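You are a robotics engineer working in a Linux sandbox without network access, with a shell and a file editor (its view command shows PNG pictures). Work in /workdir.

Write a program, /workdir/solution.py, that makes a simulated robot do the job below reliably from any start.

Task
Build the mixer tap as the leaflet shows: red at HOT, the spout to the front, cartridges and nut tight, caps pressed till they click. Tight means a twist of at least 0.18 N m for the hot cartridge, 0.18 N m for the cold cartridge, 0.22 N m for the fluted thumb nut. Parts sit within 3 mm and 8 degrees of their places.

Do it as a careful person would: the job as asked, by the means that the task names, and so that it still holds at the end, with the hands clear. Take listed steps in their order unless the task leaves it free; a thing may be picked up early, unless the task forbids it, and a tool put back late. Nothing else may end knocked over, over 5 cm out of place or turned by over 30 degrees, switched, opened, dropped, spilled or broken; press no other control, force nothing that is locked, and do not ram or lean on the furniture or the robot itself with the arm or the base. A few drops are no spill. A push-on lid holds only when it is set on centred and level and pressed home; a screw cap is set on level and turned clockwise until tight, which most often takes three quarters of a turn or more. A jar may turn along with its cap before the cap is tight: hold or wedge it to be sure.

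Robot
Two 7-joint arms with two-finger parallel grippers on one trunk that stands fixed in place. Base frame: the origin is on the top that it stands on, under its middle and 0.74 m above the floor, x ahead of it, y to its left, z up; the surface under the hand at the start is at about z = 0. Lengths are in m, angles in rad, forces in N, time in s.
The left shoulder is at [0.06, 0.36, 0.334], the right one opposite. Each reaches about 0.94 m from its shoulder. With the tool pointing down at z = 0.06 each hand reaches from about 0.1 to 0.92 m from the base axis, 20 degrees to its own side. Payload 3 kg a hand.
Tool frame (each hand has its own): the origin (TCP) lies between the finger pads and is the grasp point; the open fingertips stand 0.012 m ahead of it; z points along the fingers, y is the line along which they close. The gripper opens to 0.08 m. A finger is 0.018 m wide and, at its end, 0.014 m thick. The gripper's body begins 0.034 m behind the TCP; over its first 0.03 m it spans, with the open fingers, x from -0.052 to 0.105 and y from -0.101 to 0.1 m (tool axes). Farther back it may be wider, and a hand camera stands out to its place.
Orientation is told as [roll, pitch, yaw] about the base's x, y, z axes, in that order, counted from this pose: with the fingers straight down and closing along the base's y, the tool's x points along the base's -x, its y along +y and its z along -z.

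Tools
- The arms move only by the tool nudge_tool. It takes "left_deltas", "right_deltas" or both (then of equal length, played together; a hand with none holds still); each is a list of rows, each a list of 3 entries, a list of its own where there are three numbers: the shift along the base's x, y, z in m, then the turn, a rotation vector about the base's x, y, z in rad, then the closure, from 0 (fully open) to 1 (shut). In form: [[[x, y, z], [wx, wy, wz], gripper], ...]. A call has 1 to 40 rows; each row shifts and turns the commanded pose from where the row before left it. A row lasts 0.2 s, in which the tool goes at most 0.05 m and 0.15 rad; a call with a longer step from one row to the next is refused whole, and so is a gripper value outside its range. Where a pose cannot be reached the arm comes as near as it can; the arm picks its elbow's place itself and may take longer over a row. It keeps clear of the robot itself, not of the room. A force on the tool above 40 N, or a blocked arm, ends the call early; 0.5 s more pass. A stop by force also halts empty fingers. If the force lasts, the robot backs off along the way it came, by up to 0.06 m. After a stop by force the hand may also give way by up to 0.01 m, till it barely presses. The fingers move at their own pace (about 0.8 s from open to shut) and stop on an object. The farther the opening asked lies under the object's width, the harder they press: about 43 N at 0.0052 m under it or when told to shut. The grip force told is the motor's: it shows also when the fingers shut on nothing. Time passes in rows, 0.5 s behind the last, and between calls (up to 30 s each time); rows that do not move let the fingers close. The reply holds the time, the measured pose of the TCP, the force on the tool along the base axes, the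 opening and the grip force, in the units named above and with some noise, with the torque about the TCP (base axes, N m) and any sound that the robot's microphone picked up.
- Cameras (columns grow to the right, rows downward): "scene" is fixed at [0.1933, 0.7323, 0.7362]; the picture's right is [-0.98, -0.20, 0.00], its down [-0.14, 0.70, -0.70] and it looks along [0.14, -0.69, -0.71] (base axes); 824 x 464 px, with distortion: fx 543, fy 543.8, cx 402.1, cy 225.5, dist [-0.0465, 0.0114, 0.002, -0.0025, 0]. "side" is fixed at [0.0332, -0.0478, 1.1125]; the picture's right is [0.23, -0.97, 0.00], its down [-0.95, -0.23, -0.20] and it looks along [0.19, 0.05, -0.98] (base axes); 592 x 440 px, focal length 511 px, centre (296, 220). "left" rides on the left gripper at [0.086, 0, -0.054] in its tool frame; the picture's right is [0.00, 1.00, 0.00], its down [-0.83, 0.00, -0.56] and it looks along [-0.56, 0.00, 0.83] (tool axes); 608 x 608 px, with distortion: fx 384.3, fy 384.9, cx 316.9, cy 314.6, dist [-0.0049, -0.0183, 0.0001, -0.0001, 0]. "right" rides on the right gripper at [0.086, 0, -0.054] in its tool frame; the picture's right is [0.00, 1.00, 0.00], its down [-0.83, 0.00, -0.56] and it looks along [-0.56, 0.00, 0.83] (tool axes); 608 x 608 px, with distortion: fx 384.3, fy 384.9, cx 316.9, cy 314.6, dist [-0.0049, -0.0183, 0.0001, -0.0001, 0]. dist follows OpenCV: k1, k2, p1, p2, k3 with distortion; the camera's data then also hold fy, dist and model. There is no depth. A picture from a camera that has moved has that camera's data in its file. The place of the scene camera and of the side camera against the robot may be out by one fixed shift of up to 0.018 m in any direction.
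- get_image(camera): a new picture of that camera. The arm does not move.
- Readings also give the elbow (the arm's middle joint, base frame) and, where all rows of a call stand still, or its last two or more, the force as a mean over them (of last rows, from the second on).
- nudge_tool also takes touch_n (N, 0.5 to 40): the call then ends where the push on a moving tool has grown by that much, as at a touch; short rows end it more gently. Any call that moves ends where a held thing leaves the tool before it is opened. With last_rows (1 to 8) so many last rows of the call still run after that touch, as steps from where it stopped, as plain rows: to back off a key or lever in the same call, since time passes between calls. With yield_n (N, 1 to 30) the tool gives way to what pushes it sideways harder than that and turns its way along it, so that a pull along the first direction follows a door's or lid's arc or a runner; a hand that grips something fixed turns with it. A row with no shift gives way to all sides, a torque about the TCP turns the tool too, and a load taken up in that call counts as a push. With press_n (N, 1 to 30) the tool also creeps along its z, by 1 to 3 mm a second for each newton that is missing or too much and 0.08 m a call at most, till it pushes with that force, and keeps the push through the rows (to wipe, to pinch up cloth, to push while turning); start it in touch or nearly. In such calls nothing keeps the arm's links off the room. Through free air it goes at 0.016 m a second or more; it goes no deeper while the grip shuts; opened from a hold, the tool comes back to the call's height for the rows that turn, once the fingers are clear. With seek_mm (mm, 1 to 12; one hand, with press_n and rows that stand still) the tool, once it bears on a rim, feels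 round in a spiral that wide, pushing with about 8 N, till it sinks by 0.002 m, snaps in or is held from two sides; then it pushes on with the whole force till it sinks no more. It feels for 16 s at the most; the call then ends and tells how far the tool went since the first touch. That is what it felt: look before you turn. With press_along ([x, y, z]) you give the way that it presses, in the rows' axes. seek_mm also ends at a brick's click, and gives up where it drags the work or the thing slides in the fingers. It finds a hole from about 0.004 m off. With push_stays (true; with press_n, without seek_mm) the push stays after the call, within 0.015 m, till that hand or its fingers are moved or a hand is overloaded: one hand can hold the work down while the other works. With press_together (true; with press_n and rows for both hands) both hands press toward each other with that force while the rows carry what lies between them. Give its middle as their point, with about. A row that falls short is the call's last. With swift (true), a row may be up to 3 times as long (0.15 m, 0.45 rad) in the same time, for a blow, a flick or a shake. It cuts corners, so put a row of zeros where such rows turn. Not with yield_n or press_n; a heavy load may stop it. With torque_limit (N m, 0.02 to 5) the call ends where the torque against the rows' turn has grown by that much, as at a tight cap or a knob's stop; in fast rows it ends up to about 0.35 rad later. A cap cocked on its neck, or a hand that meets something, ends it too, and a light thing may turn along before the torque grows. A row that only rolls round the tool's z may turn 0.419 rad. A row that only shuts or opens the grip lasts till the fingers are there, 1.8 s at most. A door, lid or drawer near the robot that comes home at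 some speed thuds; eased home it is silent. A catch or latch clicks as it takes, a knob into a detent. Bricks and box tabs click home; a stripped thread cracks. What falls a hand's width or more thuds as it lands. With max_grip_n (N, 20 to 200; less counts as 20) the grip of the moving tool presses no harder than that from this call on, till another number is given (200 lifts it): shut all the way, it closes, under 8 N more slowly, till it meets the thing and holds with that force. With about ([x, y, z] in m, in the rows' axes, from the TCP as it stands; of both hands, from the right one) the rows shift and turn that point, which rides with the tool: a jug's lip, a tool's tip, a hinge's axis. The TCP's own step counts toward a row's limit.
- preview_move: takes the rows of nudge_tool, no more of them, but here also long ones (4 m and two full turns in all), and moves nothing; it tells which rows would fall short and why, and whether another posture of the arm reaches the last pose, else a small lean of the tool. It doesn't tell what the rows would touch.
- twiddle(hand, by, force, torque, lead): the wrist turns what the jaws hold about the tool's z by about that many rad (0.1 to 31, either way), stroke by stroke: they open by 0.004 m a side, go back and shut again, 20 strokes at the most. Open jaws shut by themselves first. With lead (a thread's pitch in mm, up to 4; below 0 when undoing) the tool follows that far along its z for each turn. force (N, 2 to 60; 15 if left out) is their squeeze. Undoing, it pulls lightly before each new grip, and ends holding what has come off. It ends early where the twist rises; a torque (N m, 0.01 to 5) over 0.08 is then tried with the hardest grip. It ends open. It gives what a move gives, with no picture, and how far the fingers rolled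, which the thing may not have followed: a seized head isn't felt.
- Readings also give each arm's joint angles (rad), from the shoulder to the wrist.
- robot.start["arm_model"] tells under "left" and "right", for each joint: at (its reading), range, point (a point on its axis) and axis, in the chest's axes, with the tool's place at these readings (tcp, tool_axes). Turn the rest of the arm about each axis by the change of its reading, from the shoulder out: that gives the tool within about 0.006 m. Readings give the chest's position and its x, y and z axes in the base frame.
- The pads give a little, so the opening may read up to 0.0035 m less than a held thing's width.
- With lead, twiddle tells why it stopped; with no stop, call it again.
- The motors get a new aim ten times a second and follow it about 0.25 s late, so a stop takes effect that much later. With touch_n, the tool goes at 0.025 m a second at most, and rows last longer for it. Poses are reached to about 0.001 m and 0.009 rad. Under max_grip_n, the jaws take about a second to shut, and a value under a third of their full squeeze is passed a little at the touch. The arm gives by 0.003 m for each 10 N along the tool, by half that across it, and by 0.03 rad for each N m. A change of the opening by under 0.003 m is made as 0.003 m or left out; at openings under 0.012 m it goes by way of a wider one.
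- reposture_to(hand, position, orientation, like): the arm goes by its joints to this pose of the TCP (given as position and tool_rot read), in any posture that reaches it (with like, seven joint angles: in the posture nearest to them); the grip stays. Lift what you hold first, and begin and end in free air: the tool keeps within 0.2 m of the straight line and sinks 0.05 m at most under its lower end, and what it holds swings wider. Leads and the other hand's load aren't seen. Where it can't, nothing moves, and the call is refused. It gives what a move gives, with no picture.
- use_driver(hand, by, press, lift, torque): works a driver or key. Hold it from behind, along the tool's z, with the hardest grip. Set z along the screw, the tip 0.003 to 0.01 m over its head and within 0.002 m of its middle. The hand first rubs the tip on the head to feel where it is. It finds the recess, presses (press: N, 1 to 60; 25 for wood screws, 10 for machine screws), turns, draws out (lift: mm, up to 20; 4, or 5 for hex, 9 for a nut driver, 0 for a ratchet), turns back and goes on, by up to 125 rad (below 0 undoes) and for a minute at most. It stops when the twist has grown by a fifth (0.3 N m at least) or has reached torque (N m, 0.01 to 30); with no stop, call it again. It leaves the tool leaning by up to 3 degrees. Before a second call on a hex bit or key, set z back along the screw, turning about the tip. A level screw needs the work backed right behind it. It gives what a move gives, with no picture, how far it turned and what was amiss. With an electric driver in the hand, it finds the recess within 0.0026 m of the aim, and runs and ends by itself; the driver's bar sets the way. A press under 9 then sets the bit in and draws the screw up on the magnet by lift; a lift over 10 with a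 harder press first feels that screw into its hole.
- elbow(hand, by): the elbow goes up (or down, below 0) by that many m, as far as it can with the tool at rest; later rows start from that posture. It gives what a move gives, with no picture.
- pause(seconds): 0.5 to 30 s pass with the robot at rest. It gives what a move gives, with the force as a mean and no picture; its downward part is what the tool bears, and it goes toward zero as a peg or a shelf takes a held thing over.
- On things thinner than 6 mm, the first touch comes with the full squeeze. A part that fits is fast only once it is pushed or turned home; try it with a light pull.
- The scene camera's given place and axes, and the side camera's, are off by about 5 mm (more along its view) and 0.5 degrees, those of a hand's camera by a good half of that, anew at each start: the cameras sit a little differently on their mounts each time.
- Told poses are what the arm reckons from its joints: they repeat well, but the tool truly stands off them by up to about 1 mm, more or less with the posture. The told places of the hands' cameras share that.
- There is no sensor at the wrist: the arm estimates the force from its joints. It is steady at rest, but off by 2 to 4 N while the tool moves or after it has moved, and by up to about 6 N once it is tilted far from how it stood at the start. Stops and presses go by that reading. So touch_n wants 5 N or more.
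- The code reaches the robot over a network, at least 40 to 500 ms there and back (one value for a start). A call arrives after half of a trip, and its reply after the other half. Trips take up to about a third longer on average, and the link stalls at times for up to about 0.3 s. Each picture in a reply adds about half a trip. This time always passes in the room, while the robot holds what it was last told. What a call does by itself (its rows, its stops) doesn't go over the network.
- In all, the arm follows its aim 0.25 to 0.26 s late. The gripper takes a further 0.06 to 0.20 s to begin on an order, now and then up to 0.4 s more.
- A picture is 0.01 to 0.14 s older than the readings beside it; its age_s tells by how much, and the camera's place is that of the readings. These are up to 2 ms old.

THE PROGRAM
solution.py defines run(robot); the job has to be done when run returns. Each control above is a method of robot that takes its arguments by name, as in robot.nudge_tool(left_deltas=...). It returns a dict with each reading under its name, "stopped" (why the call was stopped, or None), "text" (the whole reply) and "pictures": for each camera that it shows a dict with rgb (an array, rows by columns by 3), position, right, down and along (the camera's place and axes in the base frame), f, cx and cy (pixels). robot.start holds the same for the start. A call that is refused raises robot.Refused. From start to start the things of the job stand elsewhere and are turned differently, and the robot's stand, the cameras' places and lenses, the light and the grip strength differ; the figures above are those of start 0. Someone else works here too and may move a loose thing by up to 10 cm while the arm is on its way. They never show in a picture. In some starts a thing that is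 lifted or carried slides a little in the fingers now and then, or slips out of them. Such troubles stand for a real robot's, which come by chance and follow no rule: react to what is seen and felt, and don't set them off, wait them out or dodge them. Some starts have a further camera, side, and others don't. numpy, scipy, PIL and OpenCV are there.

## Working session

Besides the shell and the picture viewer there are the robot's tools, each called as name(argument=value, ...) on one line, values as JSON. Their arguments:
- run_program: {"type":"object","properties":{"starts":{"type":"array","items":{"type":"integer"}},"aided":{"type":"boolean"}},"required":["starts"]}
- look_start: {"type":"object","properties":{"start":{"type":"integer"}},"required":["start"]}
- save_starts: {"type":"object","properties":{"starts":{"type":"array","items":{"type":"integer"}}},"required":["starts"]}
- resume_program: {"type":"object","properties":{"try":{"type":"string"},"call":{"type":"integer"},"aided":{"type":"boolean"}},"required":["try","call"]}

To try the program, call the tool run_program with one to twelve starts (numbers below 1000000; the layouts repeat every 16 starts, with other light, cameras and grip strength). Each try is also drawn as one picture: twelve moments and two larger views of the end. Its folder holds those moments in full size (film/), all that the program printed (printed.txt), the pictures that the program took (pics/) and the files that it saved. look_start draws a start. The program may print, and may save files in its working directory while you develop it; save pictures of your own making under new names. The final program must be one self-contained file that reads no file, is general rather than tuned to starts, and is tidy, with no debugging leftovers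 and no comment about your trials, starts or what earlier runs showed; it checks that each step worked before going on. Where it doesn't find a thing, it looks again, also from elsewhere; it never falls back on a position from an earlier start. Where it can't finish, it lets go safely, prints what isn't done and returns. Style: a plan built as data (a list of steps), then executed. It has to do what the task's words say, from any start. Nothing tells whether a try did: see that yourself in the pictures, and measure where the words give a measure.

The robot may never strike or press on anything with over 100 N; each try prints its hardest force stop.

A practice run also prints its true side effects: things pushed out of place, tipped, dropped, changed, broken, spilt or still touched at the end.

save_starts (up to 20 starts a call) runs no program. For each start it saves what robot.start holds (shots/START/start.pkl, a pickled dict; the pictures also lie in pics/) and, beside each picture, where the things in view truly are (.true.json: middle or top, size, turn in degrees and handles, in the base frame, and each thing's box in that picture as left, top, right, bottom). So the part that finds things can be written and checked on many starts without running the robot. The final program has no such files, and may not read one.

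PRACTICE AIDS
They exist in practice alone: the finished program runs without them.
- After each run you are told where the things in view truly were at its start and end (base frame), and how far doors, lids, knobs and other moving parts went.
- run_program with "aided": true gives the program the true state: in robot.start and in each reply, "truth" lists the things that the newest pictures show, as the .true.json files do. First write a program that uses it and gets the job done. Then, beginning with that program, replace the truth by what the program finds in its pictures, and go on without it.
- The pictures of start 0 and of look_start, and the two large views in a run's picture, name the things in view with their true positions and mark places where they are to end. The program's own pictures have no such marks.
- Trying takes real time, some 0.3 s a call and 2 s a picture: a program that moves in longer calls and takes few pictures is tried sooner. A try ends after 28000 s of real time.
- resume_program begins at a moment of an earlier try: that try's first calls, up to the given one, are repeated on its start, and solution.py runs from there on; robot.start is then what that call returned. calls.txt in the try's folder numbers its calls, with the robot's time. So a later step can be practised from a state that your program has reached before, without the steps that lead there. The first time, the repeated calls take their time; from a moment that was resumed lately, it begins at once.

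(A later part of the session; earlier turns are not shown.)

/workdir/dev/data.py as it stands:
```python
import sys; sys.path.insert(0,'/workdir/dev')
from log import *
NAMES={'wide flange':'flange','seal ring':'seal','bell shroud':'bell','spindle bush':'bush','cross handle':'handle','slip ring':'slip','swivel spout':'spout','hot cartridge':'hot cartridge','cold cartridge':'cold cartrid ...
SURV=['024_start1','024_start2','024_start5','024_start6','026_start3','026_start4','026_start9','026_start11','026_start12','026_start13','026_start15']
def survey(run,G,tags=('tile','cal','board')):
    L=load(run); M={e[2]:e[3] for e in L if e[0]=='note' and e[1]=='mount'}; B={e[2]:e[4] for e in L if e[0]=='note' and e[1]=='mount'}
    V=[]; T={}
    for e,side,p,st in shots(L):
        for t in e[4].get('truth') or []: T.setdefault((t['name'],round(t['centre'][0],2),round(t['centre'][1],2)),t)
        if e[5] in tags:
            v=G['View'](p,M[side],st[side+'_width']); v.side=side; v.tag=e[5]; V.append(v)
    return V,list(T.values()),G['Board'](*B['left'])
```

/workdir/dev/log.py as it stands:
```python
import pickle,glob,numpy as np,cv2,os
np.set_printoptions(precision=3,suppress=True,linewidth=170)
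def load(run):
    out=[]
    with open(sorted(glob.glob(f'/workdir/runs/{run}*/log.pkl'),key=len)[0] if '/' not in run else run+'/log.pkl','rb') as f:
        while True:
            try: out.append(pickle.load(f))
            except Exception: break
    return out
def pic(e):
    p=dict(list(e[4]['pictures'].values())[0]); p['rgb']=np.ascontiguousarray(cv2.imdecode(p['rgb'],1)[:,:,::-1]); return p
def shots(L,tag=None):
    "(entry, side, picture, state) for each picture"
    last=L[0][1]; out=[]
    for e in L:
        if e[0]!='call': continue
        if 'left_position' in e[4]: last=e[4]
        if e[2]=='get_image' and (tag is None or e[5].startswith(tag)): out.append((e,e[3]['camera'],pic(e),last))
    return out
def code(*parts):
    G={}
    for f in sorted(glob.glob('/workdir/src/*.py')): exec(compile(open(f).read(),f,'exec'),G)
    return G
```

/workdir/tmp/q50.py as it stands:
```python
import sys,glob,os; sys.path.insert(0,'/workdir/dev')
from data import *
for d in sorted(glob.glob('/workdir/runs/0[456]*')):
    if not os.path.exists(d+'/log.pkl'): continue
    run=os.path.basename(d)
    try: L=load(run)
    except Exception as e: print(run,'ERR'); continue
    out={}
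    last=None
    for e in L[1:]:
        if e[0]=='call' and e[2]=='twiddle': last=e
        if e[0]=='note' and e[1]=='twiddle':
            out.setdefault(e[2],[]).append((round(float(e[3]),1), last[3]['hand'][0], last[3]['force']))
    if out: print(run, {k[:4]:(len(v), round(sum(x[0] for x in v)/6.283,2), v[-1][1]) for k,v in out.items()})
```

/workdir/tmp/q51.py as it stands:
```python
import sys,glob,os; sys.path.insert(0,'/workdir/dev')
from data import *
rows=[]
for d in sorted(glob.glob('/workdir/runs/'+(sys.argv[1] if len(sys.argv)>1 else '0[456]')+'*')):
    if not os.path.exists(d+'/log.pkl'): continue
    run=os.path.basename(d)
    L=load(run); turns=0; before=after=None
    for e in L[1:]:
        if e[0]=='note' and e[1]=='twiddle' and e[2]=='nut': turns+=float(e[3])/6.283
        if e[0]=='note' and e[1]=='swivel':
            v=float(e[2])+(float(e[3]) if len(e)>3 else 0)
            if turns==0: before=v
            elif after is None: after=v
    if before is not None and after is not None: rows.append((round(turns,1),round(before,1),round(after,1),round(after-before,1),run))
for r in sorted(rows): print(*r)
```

run_program(starts=[135,136,137,139,140,141,142,143,144,145,146,147])

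```text
start 135: the program ran to its end; ended at 1253 s after 547 calls; force stops 2, the hardest at 40 N; side effects: none; picture: runs/070_start135/film.png
truly, at the start (base frame, m): wide flange middle [0.604, 0.269, 0.005], turned -113.0 degrees; seal ring middle [0.332, 0.317, 0.027], turned -101.0 degrees; bell shroud middle [0.474, 0.06, 0.022], turned 34.0 degrees; spindle bush middle [0.281, 0.388, 0.006], turned 38.0 degrees; cross handle middle [0.472, 0.183, 0.007], turned 170.0 degrees; slip ring middle [0.31, 0.211, 0.027], turned -101.0 degrees; wide flange middle [0.152, -0.026, 0.005], turned 122.0 degrees; seal ring middle [0.334, -0.294, 0.027], turned -83.0 degrees; bell shroud middle [0.459, -0.181, 0.022], turned 135.0 degrees; spindle bush middle [0.213, -0.186, 0.006], turned 87.0 degrees; cross handle middle [0.44, -0.296, 0.007], turned -113.0 degrees; slip ring middle [0.347, -0.401, 0.027], turned -83.0 degrees; swivel spout middle [0.281, -0.001, 0.023], turned -4.0 degrees; hot cartridge middle [0.321, 0.264, 0.034], turned -101.0 degrees; index cap middle [0.41, 0.291, 0.006], turned -101.0 degrees; cold cartridge middle [0.341, -0.348, 0.034], turned -83.0 degrees
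truly, at the end (base frame, m): wide flange middle [0.369, -0.108, 0.029], turned -153.0 degrees; seal ring middle [0.37, 0.048, 0.049], turned -86.0 degrees; bell shroud middle [0.37, 0.048, 0.056], turned 13.0 degrees; spindle bush middle [0.37, -0.108, 0.083], turned -22.0 degrees; cross handle middle [0.37, 0.048, 0.084], turned 89.0 degrees; slip ring middle [0.37, -0.03, 0.043], turned -141.0 degrees; wide flange middle [0.369, 0.048, 0.029], turned 163.0 degrees; seal ring middle [0.37, -0.108, 0.049], turned -62.0 degrees; bell shroud middle [0.369, -0.108, 0.056], turned 115.0 degrees; spindle bush middle [0.37, 0.048, 0.083], turned 147.0 degrees; cross handle middle [0.37, -0.109, 0.084], turned -90.0 degrees; slip ring middle [0.37, -0.03, 0.079], turned -27.0 degrees; swivel spout middle [0.32, -0.03, 0.068], turned -90.0 degrees; hot cartridge middle [0.37, 0.048, 0.069], turned -117.0 degrees; index cap middle [0.37, 0.048, 0.098], turned -117.0 degrees; cold cartridge middle [0.37, -0.108, 0.069], turned -57.0 degrees
While trying to set the nut on the middle seat: the nut is not where it was.
The tap is built.
real 992 cpu 56

start 136: the program ran to its end; ended at 1302 s after 575 calls; force stops 0; side effects: none; picture: runs/070_start136/film.png
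truly, at the start (base frame, m): wide flange middle [0.49, 0.124, 0.005], turned -44.0 degrees; seal ring middle [0.191, 0.401, 0.027], turned -67.0 degrees; bell shroud middle [0.62, 0.4, 0.022], turned -36.0 degrees; spindle bush middle [0.375, 0.293, 0.006], turned -75.0 degrees; cross handle middle [0.217, 0.554, 0.007], turned -147.0 degrees; slip ring middle [0.233, 0.302, 0.027], turned -67.0 degrees; wide flange middle [0.482, 0.298, 0.005], turned 15.0 degrees; seal ring middle [0.167, -0.007, 0.027], turned -100.0 degrees; bell shroud middle [0.227, -0.288, 0.022], turned -129.0 degrees; spindle bush middle [0.382, -0.079, 0.006], turned 17.0 degrees; cross handle middle [0.495, -0.152, 0.007], turned -100.0 degrees; slip ring middle [0.148, -0.114, 0.027], turned -100.0 degrees; swivel spout middle [0.244, 0.172, 0.023], turned -7.0 degrees; hot cartridge middle [0.212, 0.352, 0.034], turned -67.0 degrees; index cap middle [0.477, 0.398, 0.006], turned 52.0 degrees; cold cartridge middle [0.158, -0.06, 0.034], turned -100.0 degrees
truly, at the end (base frame, m): wide flange middle [0.369, 0.198, 0.029], turned -44.0 degrees; seal ring middle [0.37, 0.198, 0.049], turned -100.0 degrees; bell shroud middle [0.37, 0.043, 0.056], turned -144.0 degrees; spindle bush middle [0.369, 0.198, 0.083], turned -114.0 degrees; cross handle middle [0.37, 0.042, 0.084], turned 91.0 degrees; slip ring middle [0.37, 0.12, 0.043], turned -42.0 degrees; wide flange middle [0.369, 0.042, 0.029], turned -5.0 degrees; seal ring middle [0.37, 0.042, 0.049], turned -81.0 degrees; bell shroud middle [0.369, 0.198, 0.056], turned -129.0 degrees; cross handle middle [0.369, 0.198, 0.084], turned -90.0 degrees; slip ring middle [0.371, 0.12, 0.079], turned -124.0 degrees; swivel spout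 middle [0.32, 0.119, 0.068], turned -89.0 degrees; hot cartridge middle [0.37, 0.198, 0.069], turned -57.0 degrees; index cap middle [0.37, 0.198, 0.098], turned 32.0 degrees; cold cartridge middle [0.37, 0.042, 0.069], turned -116.0 degrees; index cap middle [0.37, 0.042, 0.098], turned -70.0 degrees
While trying to set the bell on the hot seat: the bell is not where it was.
The tap is built.
real 1066 cpu 86

start 137: the program ran to its end; ended at 1194 s after 526 calls; force stops 0; side effects: none; picture: runs/070_start137/film.png
truly, at the start (base frame, m): wide flange middle [0.38, 0.299, 0.005], turned 111.0 degrees; seal ring middle [0.252, 0.405, 0.027], turned -70.0 degrees; bell shroud middle [0.493, 0.202, 0.022], turned 119.0 degrees; spindle bush middle [0.478, 0.461, 0.006], turned -91.0 degrees; cross handle middle [0.053, 0.215, 0.007], turned -93.0 degrees; slip ring middle [0.289, 0.304, 0.027], turned -70.0 degrees; wide flange middle [0.158, 0.122, 0.005], turned -34.0 degrees; seal ring middle [0.277, -0.206, 0.027], turned -123.0 degrees; bell shroud middle [0.515, -0.243, 0.022], turned 115.0 degrees; spindle bush middle [0.469, -0.18, 0.006], turned 151.0 degrees; cross handle middle [0.489, -0.032, 0.007], turned -111.0 degrees; slip ring middle [0.218, -0.297, 0.027], turned -123.0 degrees; swivel spout middle [0.257, 0.152, 0.023], turned -7.0 degrees; hot cartridge middle [0.271, 0.355, 0.034], turned -70.0 degrees; index cap middle [0.445, 0.304, 0.006], turned -52.0 degrees; cold cartridge middle [0.248, -0.251, 0.034], turned -123.0 degrees
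truly, at the end (base frame, m): wide flange middle [0.37, 0.148, 0.029], turned 111.0 degrees; seal ring middle [0.37, 0.148, 0.049], turned -140.0 degrees; bell shroud middle [0.369, 0.148, 0.056], turned 119.0 degrees; spindle bush middle [0.37, 0.148, 0.083], turned -131.0 degrees; cross handle middle [0.37, -0.009, 0.084], turned -89.0 degrees; slip ring middle [0.37, 0.07, 0.043], turned -124.0 degrees; wide flange middle [0.369, -0.008, 0.029], turned -14.0 degrees; seal ring middle [0.37, -0.008, 0.049], turned -100.0 degrees; bell shroud middle [0.369, -0.008, 0.056], turned 96.0 degrees; cross handle middle [0.37, 0.148, 0.084], turned -90.0 degrees; slip ring middle [0.371, 0.07, 0.079], turned -145.0 degrees; swivel spout middle [0.32, 0.069, 0.068], turned -90.0 degrees; hot cartridge middle [0.37, 0.148, 0.069], turned -59.0 degrees; index cap middle [0.37, 0.148, 0.098], turned -69.0 degrees; cold cartridge middle [0.37, -0.008, 0.069], turned -98.0 degrees; index cap middle [0.37, -0.008, 0.098], turned -93.0 degrees
The tap is built.
real 987 cpu 63

start 139: the program ran to its end; ended at 1272 s after 531 calls; force stops 1, the hardest at 40 N; side effects: none; picture: runs/070_start139/film.png
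truly, at the start (base frame, m): wide flange middle [0.451, 0.05, 0.005], turned -172.0 degrees; seal ring middle [0.345, 0.17, 0.027], turned -97.0 degrees; bell shroud middle [0.532, 0.045, 0.022], turned -122.0 degrees; spindle bush middle [0.267, 0.075, 0.006], turned -112.0 degrees; cross handle middle [0.141, 0.162, 0.007], turned -108.0 degrees; slip ring middle [0.332, 0.063, 0.027], turned -97.0 degrees; wide flange middle [0.488, -0.039, 0.005], turned -177.0 degrees; seal ring middle [0.181, -0.249, 0.027], turned -82.0 degrees; bell shroud middle [0.204, -0.167, 0.022], turned 125.0 degrees; spindle bush middle [0.189, -0.436, 0.006], turned 29.0 degrees; cross handle middle [0.5, -0.341, 0.007], turned -113.0 degrees; slip ring middle [0.195, -0.356, 0.027], turned -82.0 degrees; swivel spout middle [0.226, -0.054, 0.023], turned 46.0 degrees; hot cartridge middle [0.338, 0.116, 0.034], turned -97.0 degrees; index cap middle [0.5, 0.159, 0.006], turned -93.0 degrees; cold cartridge middle [0.188, -0.303, 0.034], turned -82.0 degrees
truly, at the end (base frame, m): wide flange middle [0.369, -0.208, 0.029], turned 128.0 degrees; seal ring middle [0.37, -0.052, 0.049], turned -81.0 degrees; bell shroud middle [0.369, -0.052, 0.056], turned -162.0 degrees; cross handle middle [0.37, -0.053, 0.084], turned -90.0 degrees; slip ring middle [0.37, -0.131, 0.043], turned -122.0 degrees; wide flange middle [0.369, -0.052, 0.029], turned 144.0 degrees; seal ring middle [0.37, -0.208, 0.049], turned -102.0 degrees; bell shroud middle [0.369, -0.208, 0.056], turned 145.0 degrees; cross handle middle [0.37, -0.209, 0.084], turned -90.0 degrees; slip ring middle [0.371, -0.13, 0.079], turned -84.0 degrees; swivel spout middle [0.32, -0.132, 0.068], turned -88.0 degrees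; hot cartridge middle [0.37, -0.052, 0.069], turned -118.0 degrees; index cap middle [0.37, -0.052, 0.098], turned -132.0 degrees; cold cartridge middle [0.37, -0.208, 0.069], turned -117.0 degrees; index cap middle [0.37, -0.208, 0.098], turned -99.0 degrees; fluted thumb nut middle [0.37, -0.13, 0.092], turned -96.0 degrees
The tap is built.
real 1014 cpu 56

start 140: the program ran to its end; ended at 1304 s after 547 calls; force stops 0; side effects: none; picture: runs/070_start140/film.png
truly, at the start (base frame, m): wide flange middle [0.182, 0.711, 0.005], turned 38.0 degrees; seal ring middle [0.197, 0.593, 0.027], turned -104.0 degrees; bell shroud middle [0.479, 0.618, 0.022], turned 31.0 degrees; spindle bush middle [0.479, 0.426, 0.006], turned -64.0 degrees; cross handle middle [0.377, 0.495, 0.007], turned -106.0 degrees; slip ring middle [0.17, 0.489, 0.027], turned -104.0 degrees; wide flange middle [0.4, 0.025, 0.005], turned -94.0 degrees; seal ring middle [0.174, 0.12, 0.027], turned -75.0 degrees; bell shroud middle [0.303, 0.012, 0.022], turned 165.0 degrees; spindle bush middle [0.417, 0.105, 0.006], turned -148.0 degrees; cross handle middle [0.224, -0.087, 0.007], turned 179.0 degrees; slip ring middle [0.202, 0.016, 0.027], turned -75.0 degrees; swivel spout middle [0.239, 0.348, 0.023], turned 179.0 degrees; hot cartridge middle [0.183, 0.541, 0.034], turned -104.0 degrees; index cap middle [0.308, 0.553, 0.006], turned -78.0 degrees; cold cartridge middle [0.188, 0.068, 0.034], turned -75.0 degrees
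truly, at the end (base frame, m): wide flange middle [0.369, 0.192, 0.029], turned -82.0 degrees; seal ring middle [0.37, 0.192, 0.049], turned 150.0 degrees; bell shroud middle [0.479, 0.618, 0.022], turned 31.0 degrees; spindle bush middle [0.479, 0.426, 0.006], turned -64.0 degrees; cross handle middle [0.377, 0.495, 0.007], turned -106.0 degrees; slip ring middle [0.158, 0.711, 0.027], turned -172.0 degrees; wide flange middle [0.369, 0.348, 0.029], turned -89.0 degrees; seal ring middle [0.37, 0.348, 0.049], turned 99.0 degrees; bell shroud middle [0.303, 0.012, 0.022], turned 165.0 degrees; spindle bush middle [0.417, 0.105, 0.006], turned -148.0 degrees; cross handle middle [0.224, -0.087, 0.007], turned 179.0 degrees; slip ring middle [0.202, 0.016, 0.027], turned -75.0 degrees; swivel spout middle [0.239, 0.348, 0.023], turned 179.0 degrees; hot cartridge middle [0.174, 0.58, 0.013], turned -14.0 degrees; index cap middle [0.308, 0.553, 0.006], turned -78.0 degrees; cold cartridge middle [0.188, 0.068, 0.034], turned -75.0 degrees
While trying to set the seal on the cold seat: the seal slipped out of the left hand.
While trying to set the seal on the cold seat: the hand met something on its way down to the seal.
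While trying to set the hot cartridge on the hot seat: the hot cartridge is not where it was.
While trying to set the hot cartridge on the hot seat: no hand can get at the hot cartridge.
While trying to set the hot cartridge on the hot seat: no hand can get at the hot cartridge.
While trying to set the hot cartridge on the hot seat: no hand can get at the hot cartridge.
While trying to set the hot cartridge on the hot seat: no hand can get at the hot cartridge.
While trying to set the hot cartridge on the hot seat: no hand can get at the hot cartridge.
While trying to set the hot cartridge on the hot seat: no hand can get at the hot cartridge.
While trying to set the hot cartridge on the hot seat: no hand can get at the hot cartridge.
Not done: set the hot cartridge on the hot seat; tighten the part on the hot seat; set the cold cartridge on the cold seat; tighten the part on the cold seat; set the bell on the hot seat; set the bell on the cold seat; set the bush on the hot seat; set the bush on the cold seat; set the handle on the hot seat; press the part on the hot seat home; set the handle on the cold seat; press the part on the cold seat home; set the red cap on the hot seat; press the part on the hot seat home; set the blue cap on the cold seat; press the part on the cold seat home; set the slip ring on the middle seat; set the spout on the middle seat; set the slip ring on the middle seat; set the nut on the middle seat; turn the spout to the front; tighten the part on the middle seat; check that the spout has stayed at the front.
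real 1067 cpu 253

start 141: the program ran to its end; ended at 1283 s after 547 calls; force stops 0; side effects: none; picture: runs/070_start141/film.png
truly, at the start (base frame, m): wide flange middle [0.52, -0.066, 0.005], turned -106.0 degrees; seal ring middle [0.091, 0.139, 0.027], turned -61.0 degrees; bell shroud middle [0.114, -0.074, 0.022], turned 33.0 degrees; spindle bush middle [0.417, 0.056, 0.006], turned -101.0 degrees; cross handle middle [0.358, 0.128, 0.007], turned -23.0 degrees; slip ring middle [0.143, 0.044, 0.027], turned -61.0 degrees; wide flange middle [0.378, -0.597, 0.005], turned -1.0 degrees; seal ring middle [0.247, -0.35, 0.027], turned -121.0 degrees; bell shroud middle [0.112, -0.159, 0.022], turned 53.0 degrees; spindle bush middle [0.461, -0.127, 0.006], turned 143.0 degrees; cross handle middle [0.526, -0.167, 0.007], turned 168.0 degrees; slip ring middle [0.192, -0.443, 0.027], turned -121.0 degrees; swivel spout middle [0.235, -0.042, 0.023], turned 5.0 degrees; hot cartridge middle [0.117, 0.092, 0.034], turned -61.0 degrees; index cap middle [0.365, 0.059, 0.006], turned -93.0 degrees; cold cartridge middle [0.22, -0.396, 0.034], turned -121.0 degrees
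truly, at the end (base frame, m): wide flange middle [0.369, -0.052, 0.029], turned -139.0 degrees; seal ring middle [0.37, -0.208, 0.049], turned -101.0 degrees; bell shroud middle [0.369, -0.052, 0.056], turned 11.0 degrees; cross handle middle [0.369, -0.052, 0.084], turned 0.0 degrees; slip ring middle [0.37, -0.13, 0.043], turned -43.0 degrees; wide flange middle [0.37, -0.207, 0.029], turned 40.0 degrees; seal ring middle [0.37, -0.052, 0.049], turned -100.0 degrees; bell shroud middle [0.37, -0.209, 0.056], turned -26.0 degrees; cross handle middle [0.37, -0.208, 0.084], turned 90.0 degrees; slip ring middle [0.37, -0.131, 0.079], turned -86.0 degrees; swivel spout middle [0.32, -0.131, 0.068], turned -90.0 degrees; hot cartridge middle [0.37, -0.052, 0.069], turned -17.0 degrees; index cap middle [0.37, -0.052, 0.098], turned -94.0 degrees; cold cartridge middle [0.37, -0.208, 0.069], turned -117.0 degrees; index cap middle [0.37, -0.208, 0.098], turned 0.0 degrees; fluted thumb nut middle [0.37, -0.13, 0.092], turned 170.0 degrees
While trying to set the flange on the hot seat: the flange is not where it was.
The tap is built.
real 1046 cpu 70

start 142: the program ran to its end; ended at 1185 s after 525 calls; force stops 0; side effects: none; picture: runs/070_start142/film.png
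truly, at the start (base frame, m): wide flange middle [0.112, 0.19, 0.005], turned -9.0 degrees; seal ring middle [0.254, 0.228, 0.027], turned -87.0 degrees; bell shroud middle [0.128, -0.138, 0.022], turned 107.0 degrees; spindle bush middle [0.353, 0.273, 0.006], turned -100.0 degrees; cross handle middle [0.504, -0.075, 0.007], turned 67.0 degrees; slip ring middle [0.26, 0.12, 0.027], turned -87.0 degrees; wide flange middle [0.443, -0.545, 0.005], turned -131.0 degrees; seal ring middle [0.255, -0.295, 0.027], turned -75.0 degrees; bell shroud middle [0.484, -0.219, 0.022], turned -11.0 degrees; spindle bush middle [0.141, -0.205, 0.006], turned -54.0 degrees; cross handle middle [0.383, -0.376, 0.007], turned -72.0 degrees; slip ring middle [0.282, -0.399, 0.027], turned -75.0 degrees; swivel spout middle [0.244, -0.104, 0.023], turned -5.0 degrees; hot cartridge middle [0.257, 0.174, 0.034], turned -87.0 degrees; index cap middle [0.485, 0.133, 0.006], turned 83.0 degrees; cold cartridge middle [0.269, -0.347, 0.034], turned -75.0 degrees
truly, at the end (base frame, m): wide flange middle [0.369, -0.052, 0.029], turned 71.0 degrees; bell shroud middle [0.37, -0.207, 0.056], turned 67.0 degrees; cross handle middle [0.371, -0.053, 0.084], turned 90.0 degrees; slip ring middle [0.37, -0.13, 0.043], turned -122.0 degrees; wide flange middle [0.369, -0.208, 0.029], turned -72.0 degrees; seal ring middle [0.37, -0.052, 0.049], turned -81.0 degrees; bell shroud middle [0.37, -0.053, 0.056], turned -30.0 degrees; cross handle middle [0.369, -0.208, 0.084], turned 0.0 degrees; slip ring middle [0.371, -0.13, 0.079], turned -24.0 degrees; swivel spout middle [0.32, -0.132, 0.068], turned -88.0 degrees; hot cartridge middle [0.37, -0.052, 0.069], turned -117.0 degrees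; index cap middle [0.37, -0.052, 0.098], turned 103.0 degrees; cold cartridge middle [0.37, -0.208, 0.069], turned -57.0 degrees; index cap middle [0.37, -0.208, 0.098], turned -61.0 degrees; fluted thumb nut middle [0.37, -0.13, 0.092], turned -26.0 degrees
The tap is built.
real 980 cpu 69

start 143: the program ran to its end; ended at 1902 s after 775 calls; force stops 0; side effects: none; picture: runs/070_start143/film.png
truly, at the start (base frame, m): wide flange middle [0.494, 0.064, 0.005], turned -15.0 degrees; seal ring middle [0.262, 0.457, 0.027], turned -84.0 degrees; bell shroud middle [0.104, 0.235, 0.022], turned -35.0 degrees; spindle bush middle [0.366, 0.354, 0.006], turned 43.0 degrees; cross handle middle [0.496, 0.167, 0.007], turned -168.0 degrees; slip ring middle [0.274, 0.35, 0.027], turned -84.0 degrees; wide flange middle [0.302, -0.409, 0.005], turned -165.0 degrees; seal ring middle [0.351, -0.12, 0.027], turned -92.0 degrees; bell shroud middle [0.269, -0.258, 0.022], turned 87.0 degrees; spindle bush middle [0.171, -0.179, 0.006], turned -92.0 degrees; cross handle middle [0.502, -0.058, 0.007], turned -6.0 degrees; slip ring middle [0.348, -0.228, 0.027], turned -92.0 degrees; swivel spout middle [0.228, 0.142, 0.023], turned 128.0 degrees; hot cartridge middle [0.268, 0.403, 0.034], turned -84.0 degrees; index cap middle [0.41, 0.389, 0.006], turned -72.0 degrees; cold cartridge middle [0.35, -0.174, 0.034], turned -92.0 degrees
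truly, at the end (base frame, m): wide flange middle [0.37, 0.148, 0.029], turned 5.0 degrees; seal ring middle [0.371, 0.148, 0.049], turned -121.0 degrees; bell shroud middle [0.37, 0.149, 0.056], turned 24.0 degrees; spindle bush middle [0.37, 0.148, 0.083], turned 11.0 degrees; cross handle middle [0.37, 0.148, 0.084], turned -180.0 degrees; slip ring middle [0.37, 0.07, 0.043], turned -70.0 degrees; wide flange middle [0.369, -0.008, 0.029], turned 178.0 degrees; seal ring middle [0.37, -0.008, 0.049], turned -101.0 degrees; bell shroud middle [0.369, -0.008, 0.056], turned 106.0 degrees; spindle bush middle [0.37, -0.008, 0.083], turned -150.0 degrees; cross handle middle [0.37, -0.009, 0.084], turned 0.0 degrees; slip ring middle [0.371, 0.07, 0.079], turned -23.0 degrees; swivel spout middle [0.32, 0.069, 0.068], turned -90.0 degrees; hot cartridge middle [0.37, 0.148, 0.069], turned -52.0 degrees; index cap middle [0.37, 0.148, 0.098], turned -149.0 degrees; cold cartridge middle [0.37, -0.008, 0.069], turned -57.0 degrees
While trying to set the flange on the hot seat: the flange slipped out of the left hand.
While trying to set the flange on the hot seat: the flange is not where it was.
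While trying to set the flange on the cold seat: the flange slipped out of the right hand.
While trying to set the seal on the hot seat: the seal slipped out of the left hand.
While trying to set the hot cartridge on the hot seat: the hot cartridge slipped out of the left hand.
While trying to set the hot cartridge on the hot seat: the hot cartridge did not go onto its place.
While trying to set the bush on the hot seat: the bush is not where it was.
While trying to set the slip ring on the middle seat: the slip ring is not where it was.
While trying to set the slip ring on the middle seat: the slip ring slipped out of the left hand.
The tap is built.
real 1424 cpu 153

start 144: the program ran to its end; ended at 1462 s after 574 calls; force stops 0; side effects: none; picture: runs/070_start144/film.png
truly, at the start (base frame, m): wide flange middle [0.416, 0.374, 0.005], turned -162.0 degrees; seal ring middle [0.239, 0.346, 0.027], turned -62.0 degrees; bell shroud middle [0.419, 0.202, 0.022], turned -146.0 degrees; spindle bush middle [0.091, 0.0, 0.006], turned 59.0 degrees; cross handle middle [0.122, 0.138, 0.007], turned 32.0 degrees; slip ring middle [0.289, 0.251, 0.027], turned -62.0 degrees; wide flange middle [0.325, -0.433, 0.005], turned 21.0 degrees; seal ring middle [0.17, -0.241, 0.027], turned -76.0 degrees; bell shroud middle [0.27, -0.125, 0.022], turned -177.0 degrees; spindle bush middle [0.291, -0.217, 0.006], turned -59.0 degrees; cross handle middle [0.456, 0.099, 0.007], turned -169.0 degrees; slip ring middle [0.196, -0.346, 0.027], turned -76.0 degrees; swivel spout middle [0.258, 0.068, 0.023], turned -168.0 degrees; hot cartridge middle [0.264, 0.299, 0.034], turned -62.0 degrees; index cap middle [0.46, 0.308, 0.006], turned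 -88.0 degrees; cold cartridge middle [0.183, -0.293, 0.034], turned -76.0 degrees
truly, at the end (base frame, m): wide flange middle [0.369, 0.048, 0.029], turned 138.0 degrees; seal ring middle [0.37, 0.048, 0.049], turned -98.0 degrees; bell shroud middle [0.371, 0.047, 0.056], turned -167.0 degrees; spindle bush middle [0.37, -0.108, 0.083], turned 0.0 degrees; cross handle middle [0.37, 0.047, 0.084], turned 0.0 degrees; slip ring middle [0.37, -0.03, 0.043], turned -22.0 degrees; wide flange middle [0.37, -0.107, 0.029], turned 82.0 degrees; seal ring middle [0.37, -0.108, 0.049], turned -121.0 degrees; bell shroud middle [0.369, -0.107, 0.056], turned -177.0 degrees; spindle bush middle [0.37, 0.048, 0.084], turned 0.0 degrees; cross handle middle [0.37, -0.109, 0.084], turned -180.0 degrees; slip ring middle [0.37, -0.03, 0.079], turned -66.0 degrees; swivel spout middle [0.32, -0.03, 0.068], turned -91.0 degrees; hot cartridge middle [0.37, 0.048, 0.069], turned -53.0 degrees; index cap middle [0.37, 0.048, 0.098], turned -127.0 degrees; cold cartridge middle [0.37, -0.108, 0.069], turned -158.0 degrees
The tap is built.
real 1132 cpu 72

start 145: the program ran to its end; ended at 1288 s after 540 calls; force stops 0; side effects: none; picture: runs/070_start145/film.png
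truly, at the start (base frame, m): wide flange middle [0.416, 0.026, 0.005], turned -61.0 degrees; seal ring middle [0.185, 0.449, 0.027], turned -78.0 degrees; bell shroud middle [0.293, 0.319, 0.022], turned 133.0 degrees; spindle bush middle [0.386, 0.534, 0.006], turned -176.0 degrees; cross handle middle [0.475, 0.321, 0.007], turned -102.0 degrees; slip ring middle [0.206, 0.343, 0.027], turned -78.0 degrees; wide flange middle [0.207, 0.019, 0.005], turned 70.0 degrees; seal ring middle [0.124, -0.1, 0.027], turned -109.0 degrees; bell shroud middle [0.442, -0.232, 0.022], turned -176.0 degrees; spindle bush middle [0.495, -0.135, 0.006], turned 115.0 degrees; cross handle middle [0.294, -0.14, 0.007], turned -155.0 degrees; slip ring middle [0.089, -0.203, 0.027], turned -109.0 degrees; swivel spout middle [0.148, 0.17, 0.023], turned -173.0 degrees; hot cartridge middle [0.196, 0.396, 0.034], turned -78.0 degrees; index cap middle [0.283, 0.41, 0.006], turned -97.0 degrees; cold cartridge middle [0.106, -0.152, 0.034], turned -109.0 degrees
truly, at the end (base frame, m): wide flange middle [0.319, 0.148, 0.029], turned -21.0 degrees; seal ring middle [0.32, -0.008, 0.049], turned -180.0 degrees; bell shroud middle [0.32, 0.148, 0.056], turned 173.0 degrees; spindle bush middle [0.32, -0.008, 0.083], turned 64.0 degrees; cross handle middle [0.32, 0.147, 0.084], turned -90.0 degrees; slip ring middle [0.32, 0.07, 0.043], turned -82.0 degrees; wide flange middle [0.319, -0.008, 0.029], turned 150.0 degrees; seal ring middle [0.32, 0.148, 0.049], turned -61.0 degrees; bell shroud middle [0.319, -0.007, 0.056], turned -177.0 degrees; spindle bush middle [0.32, 0.148, 0.083], turned 154.0 degrees; cross handle middle [0.32, -0.009, 0.084], turned -179.0 degrees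; slip ring middle [0.32, 0.07, 0.079], turned 174.0 degrees; swivel spout middle [0.27, 0.069, 0.068], turned -89.0 degrees; hot cartridge middle [0.32, 0.148, 0.069], turned -117.0 degrees; index cap middle [0.32, 0.148, 0.098], turned -152.0 degrees; cold cartridge middle [0.32, -0.008, 0.069], turned -116.0 degrees
The tap is built.
real 1059 cpu 65

start 146: the program ran to its end; ended at 1437 s after 627 calls; force stops 0; side effects: none; picture: runs/070_start146/film.png
truly, at the start (base frame, m): wide flange middle [0.484, 0.1, 0.005], turned 91.0 degrees; seal ring middle [0.148, 0.223, 0.027], turned -76.0 degrees; bell shroud middle [0.382, 0.192, 0.022], turned -78.0 degrees; spindle bush middle [0.433, 0.367, 0.006], turned -112.0 degrees; cross handle middle [0.321, 0.318, 0.007], turned 42.0 degrees; slip ring middle [0.174, 0.118, 0.027], turned -76.0 degrees; wide flange middle [0.039, -0.156, 0.005], turned -95.0 degrees; seal ring middle [0.359, -0.318, 0.027], turned -100.0 degrees; bell shroud middle [0.514, 0.021, 0.022], turned 45.0 degrees; spindle bush middle [0.26, -0.383, 0.006], turned -67.0 degrees; cross handle middle [0.421, -0.235, 0.007], turned -103.0 degrees; slip ring middle [0.341, -0.424, 0.027], turned -100.0 degrees; swivel spout middle [0.266, -0.036, 0.023], turned 8.0 degrees; hot cartridge middle [0.161, 0.171, 0.034], turned -76.0 degrees; index cap middle [0.309, 0.175, 0.006], turned -96.0 degrees; cold cartridge middle [0.35, -0.371, 0.034], turned -100.0 degrees
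truly, at the end (base frame, m): wide flange middle [0.37, 0.047, 0.029], turned 111.0 degrees; seal ring middle [0.37, -0.108, 0.049], turned -80.0 degrees; bell shroud middle [0.37, 0.047, 0.056], turned -99.0 degrees; spindle bush middle [0.37, 0.048, 0.083], turned -151.0 degrees; cross handle middle [0.371, 0.048, 0.084], turned 0.0 degrees; slip ring middle [0.37, -0.03, 0.043], turned -75.0 degrees; wide flange middle [0.37, -0.109, 0.029], turned -135.0 degrees; seal ring middle [0.37, 0.048, 0.049], turned -81.0 degrees; bell shroud middle [0.37, -0.109, 0.056], turned 26.0 degrees; spindle bush middle [0.37, -0.108, 0.083], turned -46.0 degrees; cross handle middle [0.37, -0.108, 0.084], turned -90.0 degrees; slip ring middle [0.37, -0.031, 0.079], turned -46.0 degrees; swivel spout middle [0.32, -0.031, 0.068], turned -89.0 degrees; hot cartridge middle [0.37, 0.048, 0.069], turned -35.0 degrees; index cap middle [0.37, 0.048, 0.098], turned -116.0 degrees; cold cartridge middle [0.37, -0.108, 0.069], turned -17.0 degrees
While trying to set the flange on the cold seat: the left arm finds no clear way.
While trying to set the flange on the cold seat: the left arm finds no clear way.
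While trying to set the seal on the hot seat: the right arm cannot reach down there.
While trying to set the seal on the hot seat: the right arm cannot reach down there.
While trying to set the seal on the hot seat: the right arm cannot reach down there.
While trying to set the seal on the hot seat: the right arm cannot reach down there.
While trying to set the seal on the hot seat: the right arm cannot reach down there.
While trying to set the seal on the hot seat: the left arm cannot reach down there.
While trying to set the seal on the hot seat: the left arm cannot reach down there.
While trying to set the seal on the cold seat: the right arm cannot reach down there.
While trying to set the seal on the cold seat: the right arm cannot reach down there.
While trying to set the seal on the cold seat: the right arm cannot reach down there.
While trying to set the seal on the cold seat: the right arm cannot reach down there.
While trying to set the seal on the cold seat: the right arm cannot reach down there.
While trying to set the seal on the cold seat: the left arm cannot reach down there.
While trying to set the seal on the cold seat: the left arm cannot reach down there.
While trying to set the cold cartridge on the cold seat: the hand met something on its way down to the cold cartridge.
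While trying to set the slip ring on the middle seat: the slip ring slipped out of the right hand.
The tap is built.
real 1170 cpu 137

start 147: the program ran to its end; ended at 1238 s after 559 calls; force stops 2, the hardest at 40 N; side effects: none; picture: runs/070_start147/film.png
truly, at the start (base frame, m): wide flange middle [0.185, 0.187, 0.005], turned 76.0 degrees; seal ring middle [0.313, 0.402, 0.027], turned -110.0 degrees; bell shroud middle [0.388, 0.514, 0.022], turned -179.0 degrees; spindle bush middle [0.476, 0.382, 0.006], turned -124.0 degrees; cross handle middle [0.071, 0.174, 0.007], turned -68.0 degrees; slip ring middle [0.276, 0.301, 0.027], turned -110.0 degrees; wide flange middle [0.496, -0.331, 0.005], turned -117.0 degrees; seal ring middle [0.144, -0.079, 0.027], turned -106.0 degrees; bell shroud middle [0.487, -0.15, 0.022], turned -134.0 degrees; spindle bush middle [0.17, 0.012, 0.006], turned 124.0 degrees; cross handle middle [0.241, -0.387, 0.007], turned 109.0 degrees; slip ring middle [0.114, -0.183, 0.027], turned -106.0 degrees; swivel spout middle [0.273, 0.155, 0.023], turned -10.0 degrees; hot cartridge middle [0.294, 0.352, 0.034], turned -110.0 degrees; index cap middle [0.537, 0.289, 0.006], turned -66.0 degrees; cold cartridge middle [0.129, -0.131, 0.034], turned -106.0 degrees
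truly, at the end (base frame, m): wide flange middle [0.37, 0.148, 0.029], turned 135.0 degrees; seal ring middle [0.37, 0.148, 0.049], turned -179.0 degrees; bell shroud middle [0.37, -0.007, 0.056], turned 120.0 degrees; cross handle middle [0.37, 0.147, 0.084], turned -91.0 degrees; slip ring middle [0.37, 0.069, 0.043], turned -79.0 degrees; wide flange middle [0.369, -0.008, 0.029], turned -53.0 degrees; seal ring middle [0.37, -0.008, 0.049], turned -160.0 degrees; bell shroud middle [0.369, 0.148, 0.056], turned -114.0 degrees; cross handle middle [0.37, -0.008, 0.084], turned -180.0 degrees; slip ring middle [0.371, 0.07, 0.079], turned -145.0 degrees; swivel spout middle [0.32, 0.068, 0.068], turned -89.0 degrees; hot cartridge middle [0.37, 0.148, 0.069], turned 4.0 degrees; index cap middle [0.37, 0.148, 0.098], turned -88.0 degrees; cold cartridge middle [0.37, -0.008, 0.069], turned -137.0 degrees; index cap middle [0.37, -0.008, 0.098], turned -94.0 degrees; fluted thumb nut middle [0.37, 0.07, 0.092], turned -147.0 degrees
While trying to set the flange on the cold seat: the flange slipped out of the right hand.
The tap is built.
real 1028 cpu 72
```

```bash
cd /workdir; OMP_NUM_THREADS=1 python tmp/q51.py 070; sed -i 's/0\[456\]\*/070*/' tmp/q50.py; python tmp/q50.py; python dev/notes.py 070_start140 | cut -c1-220 | head -40
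```

```text
5.9 1.5 0.2 -1.3 070_start137
5.9 1.8 -0.8 -2.6 070_start144
5.9 1.8 -0.5 -2.3 070_start135
5.9 2.0 0.4 -1.6 070_start145
5.9 2.1 -0.4 -2.5 070_start141
5.9 2.4 0.5 -1.9 070_start146
5.9 2.4 0.7 -1.7 070_start136
5.9 2.5 1.4 -1.2 070_start147
5.9 2.7 1.0 -1.7 070_start143
5.9 3.5 1.9 -1.6 070_start139
5.9 3.9 1.7 -2.3 070_start142
070_start135 {'hot ': (2, 2.88, 'r'), 'cold': (2, 2.9, 'l'), 'nut': (4, 5.89, 'l')}
070_start136 {'hot ': (2, 2.88, 'r'), 'cold': (2, 2.88, 'r'), 'nut': (4, 5.89, 'r')}
070_start137 {'hot ': (2, 2.88, 'r'), 'cold': (2, 2.9, 'l'), 'nut': (4, 5.87, 'r')}
070_start139 {'hot ': (2, 2.9, 'r'), 'cold': (2, 2.9, 'l'), 'nut': (4, 5.89, 'l')}
070_start141 {'hot ': (2, 2.86, 'l'), 'cold': (2, 2.9, 'l'), 'nut': (4, 5.89, 'l')}
070_start142 {'hot ': (2, 2.9, 'r'), 'cold': (2, 2.9, 'l'), 'nut': (4, 5.87, 'l')}
070_start143 {'hot ': (3, 3.07, 'r'), 'cold': (2, 2.88, 'r'), 'nut': (4, 5.87, 'r')}
070_start144 {'hot ': (3, 3.1, 'r'), 'cold': (3, 3.02, 'l'), 'nut': (4, 5.87, 'l')}
070_start145 {'hot ': (3, 3.98, 'r'), 'cold': (2, 2.88, 'r'), 'nut': (4, 5.86, 'r')}
070_start146 {'hot ': (2, 2.9, 'l'), 'cold': (2, 2.86, 'l'), 'nut': (4, 5.86, 'l')}
070_start147 {'hot ': (2, 2.88, 'r'), 'cold': (2, 2.88, 'r'), 'nut': (4, 5.92, 'r')}
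44 plan flange right [400, 25, 14] yaw -5.5 lean 0 
55 in flange 25.2/24.0
60 plan flange left [182, 709, 14] yaw 0.0 lean 0 
73 in flange 24.3/24.0
78 plan seal right [176, 121, 38] yaw 1.0 lean 0.2 
90 in seal 46.5/46.0
101 pinch 0.029
111 pinch 0.0293
116 plan seal left [197, 592, 39] yaw 1.0 lean 0.35 
127 TROUBLE the seal slipped out of the left hand
140 sift seal 1.08>1.07 [206, 579, 24] t38 
140 plan seal left [200, 586, 31] yaw 2.4 lean 0.2 ASIDE
147 high seal
154 in seal 18.1/3.9
170 sift seal 1.17>0.93 [277, 683, 3] t0 
170 plan seal left [277, 683, 14] yaw -5.8 lean 0 
178 TROUBLE the hand met something on its way down to the seal
184 plan seal left [275, 682, 14] yaw -1.0 lean 0 
194 in seal 50.4/51.4
205 pinch 0.029
215 pinch 0.029
220 plan hot cartridge left [183, 538, 35] yaw 1.3 lean 0.5 
225 pre hot cartridge [183, 538, 6] [177, 548, 6] face 0.06 
225 TROUBLE the hot cartridge is not where it was
243 sift hot cartridge 0.95>0.93 [174, 582, 14] t90 
243 TROUBLE no hand can get at the hot cartridge
256 sift hot cartridge 0.60>0.67 [174, 582, 14] t90 
262 sift hot cartridge 0.61>0.67 [174, 582, 14] t90 
288   new 0.22
288 sift hot cartridge 0.23>0.62 [157, 708, 33] t90 
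294   new 0.20
294 sift hot cartridge 0.22>0.86 [174, 582, 14] t90 
294 TROUBLE no hand can get at the hot cartridge
307 sift hot cartridge 0.57>0.66 [174, 582, 14] t90 
313 sift hot cartridge 0.40>0.37 [264, 730, 32] t127 
319 sift hot cartridge 0.60>0.67 [174, 582, 14] t90 
343   new 0.21
343 sift hot cartridge 0.21>0.88 [174, 582, 14] t90 
343 TROUBLE no hand can get at the hot cartridge
356 sift hot cartridge 0.60>0.67 [174, 582, 14] t90 
```

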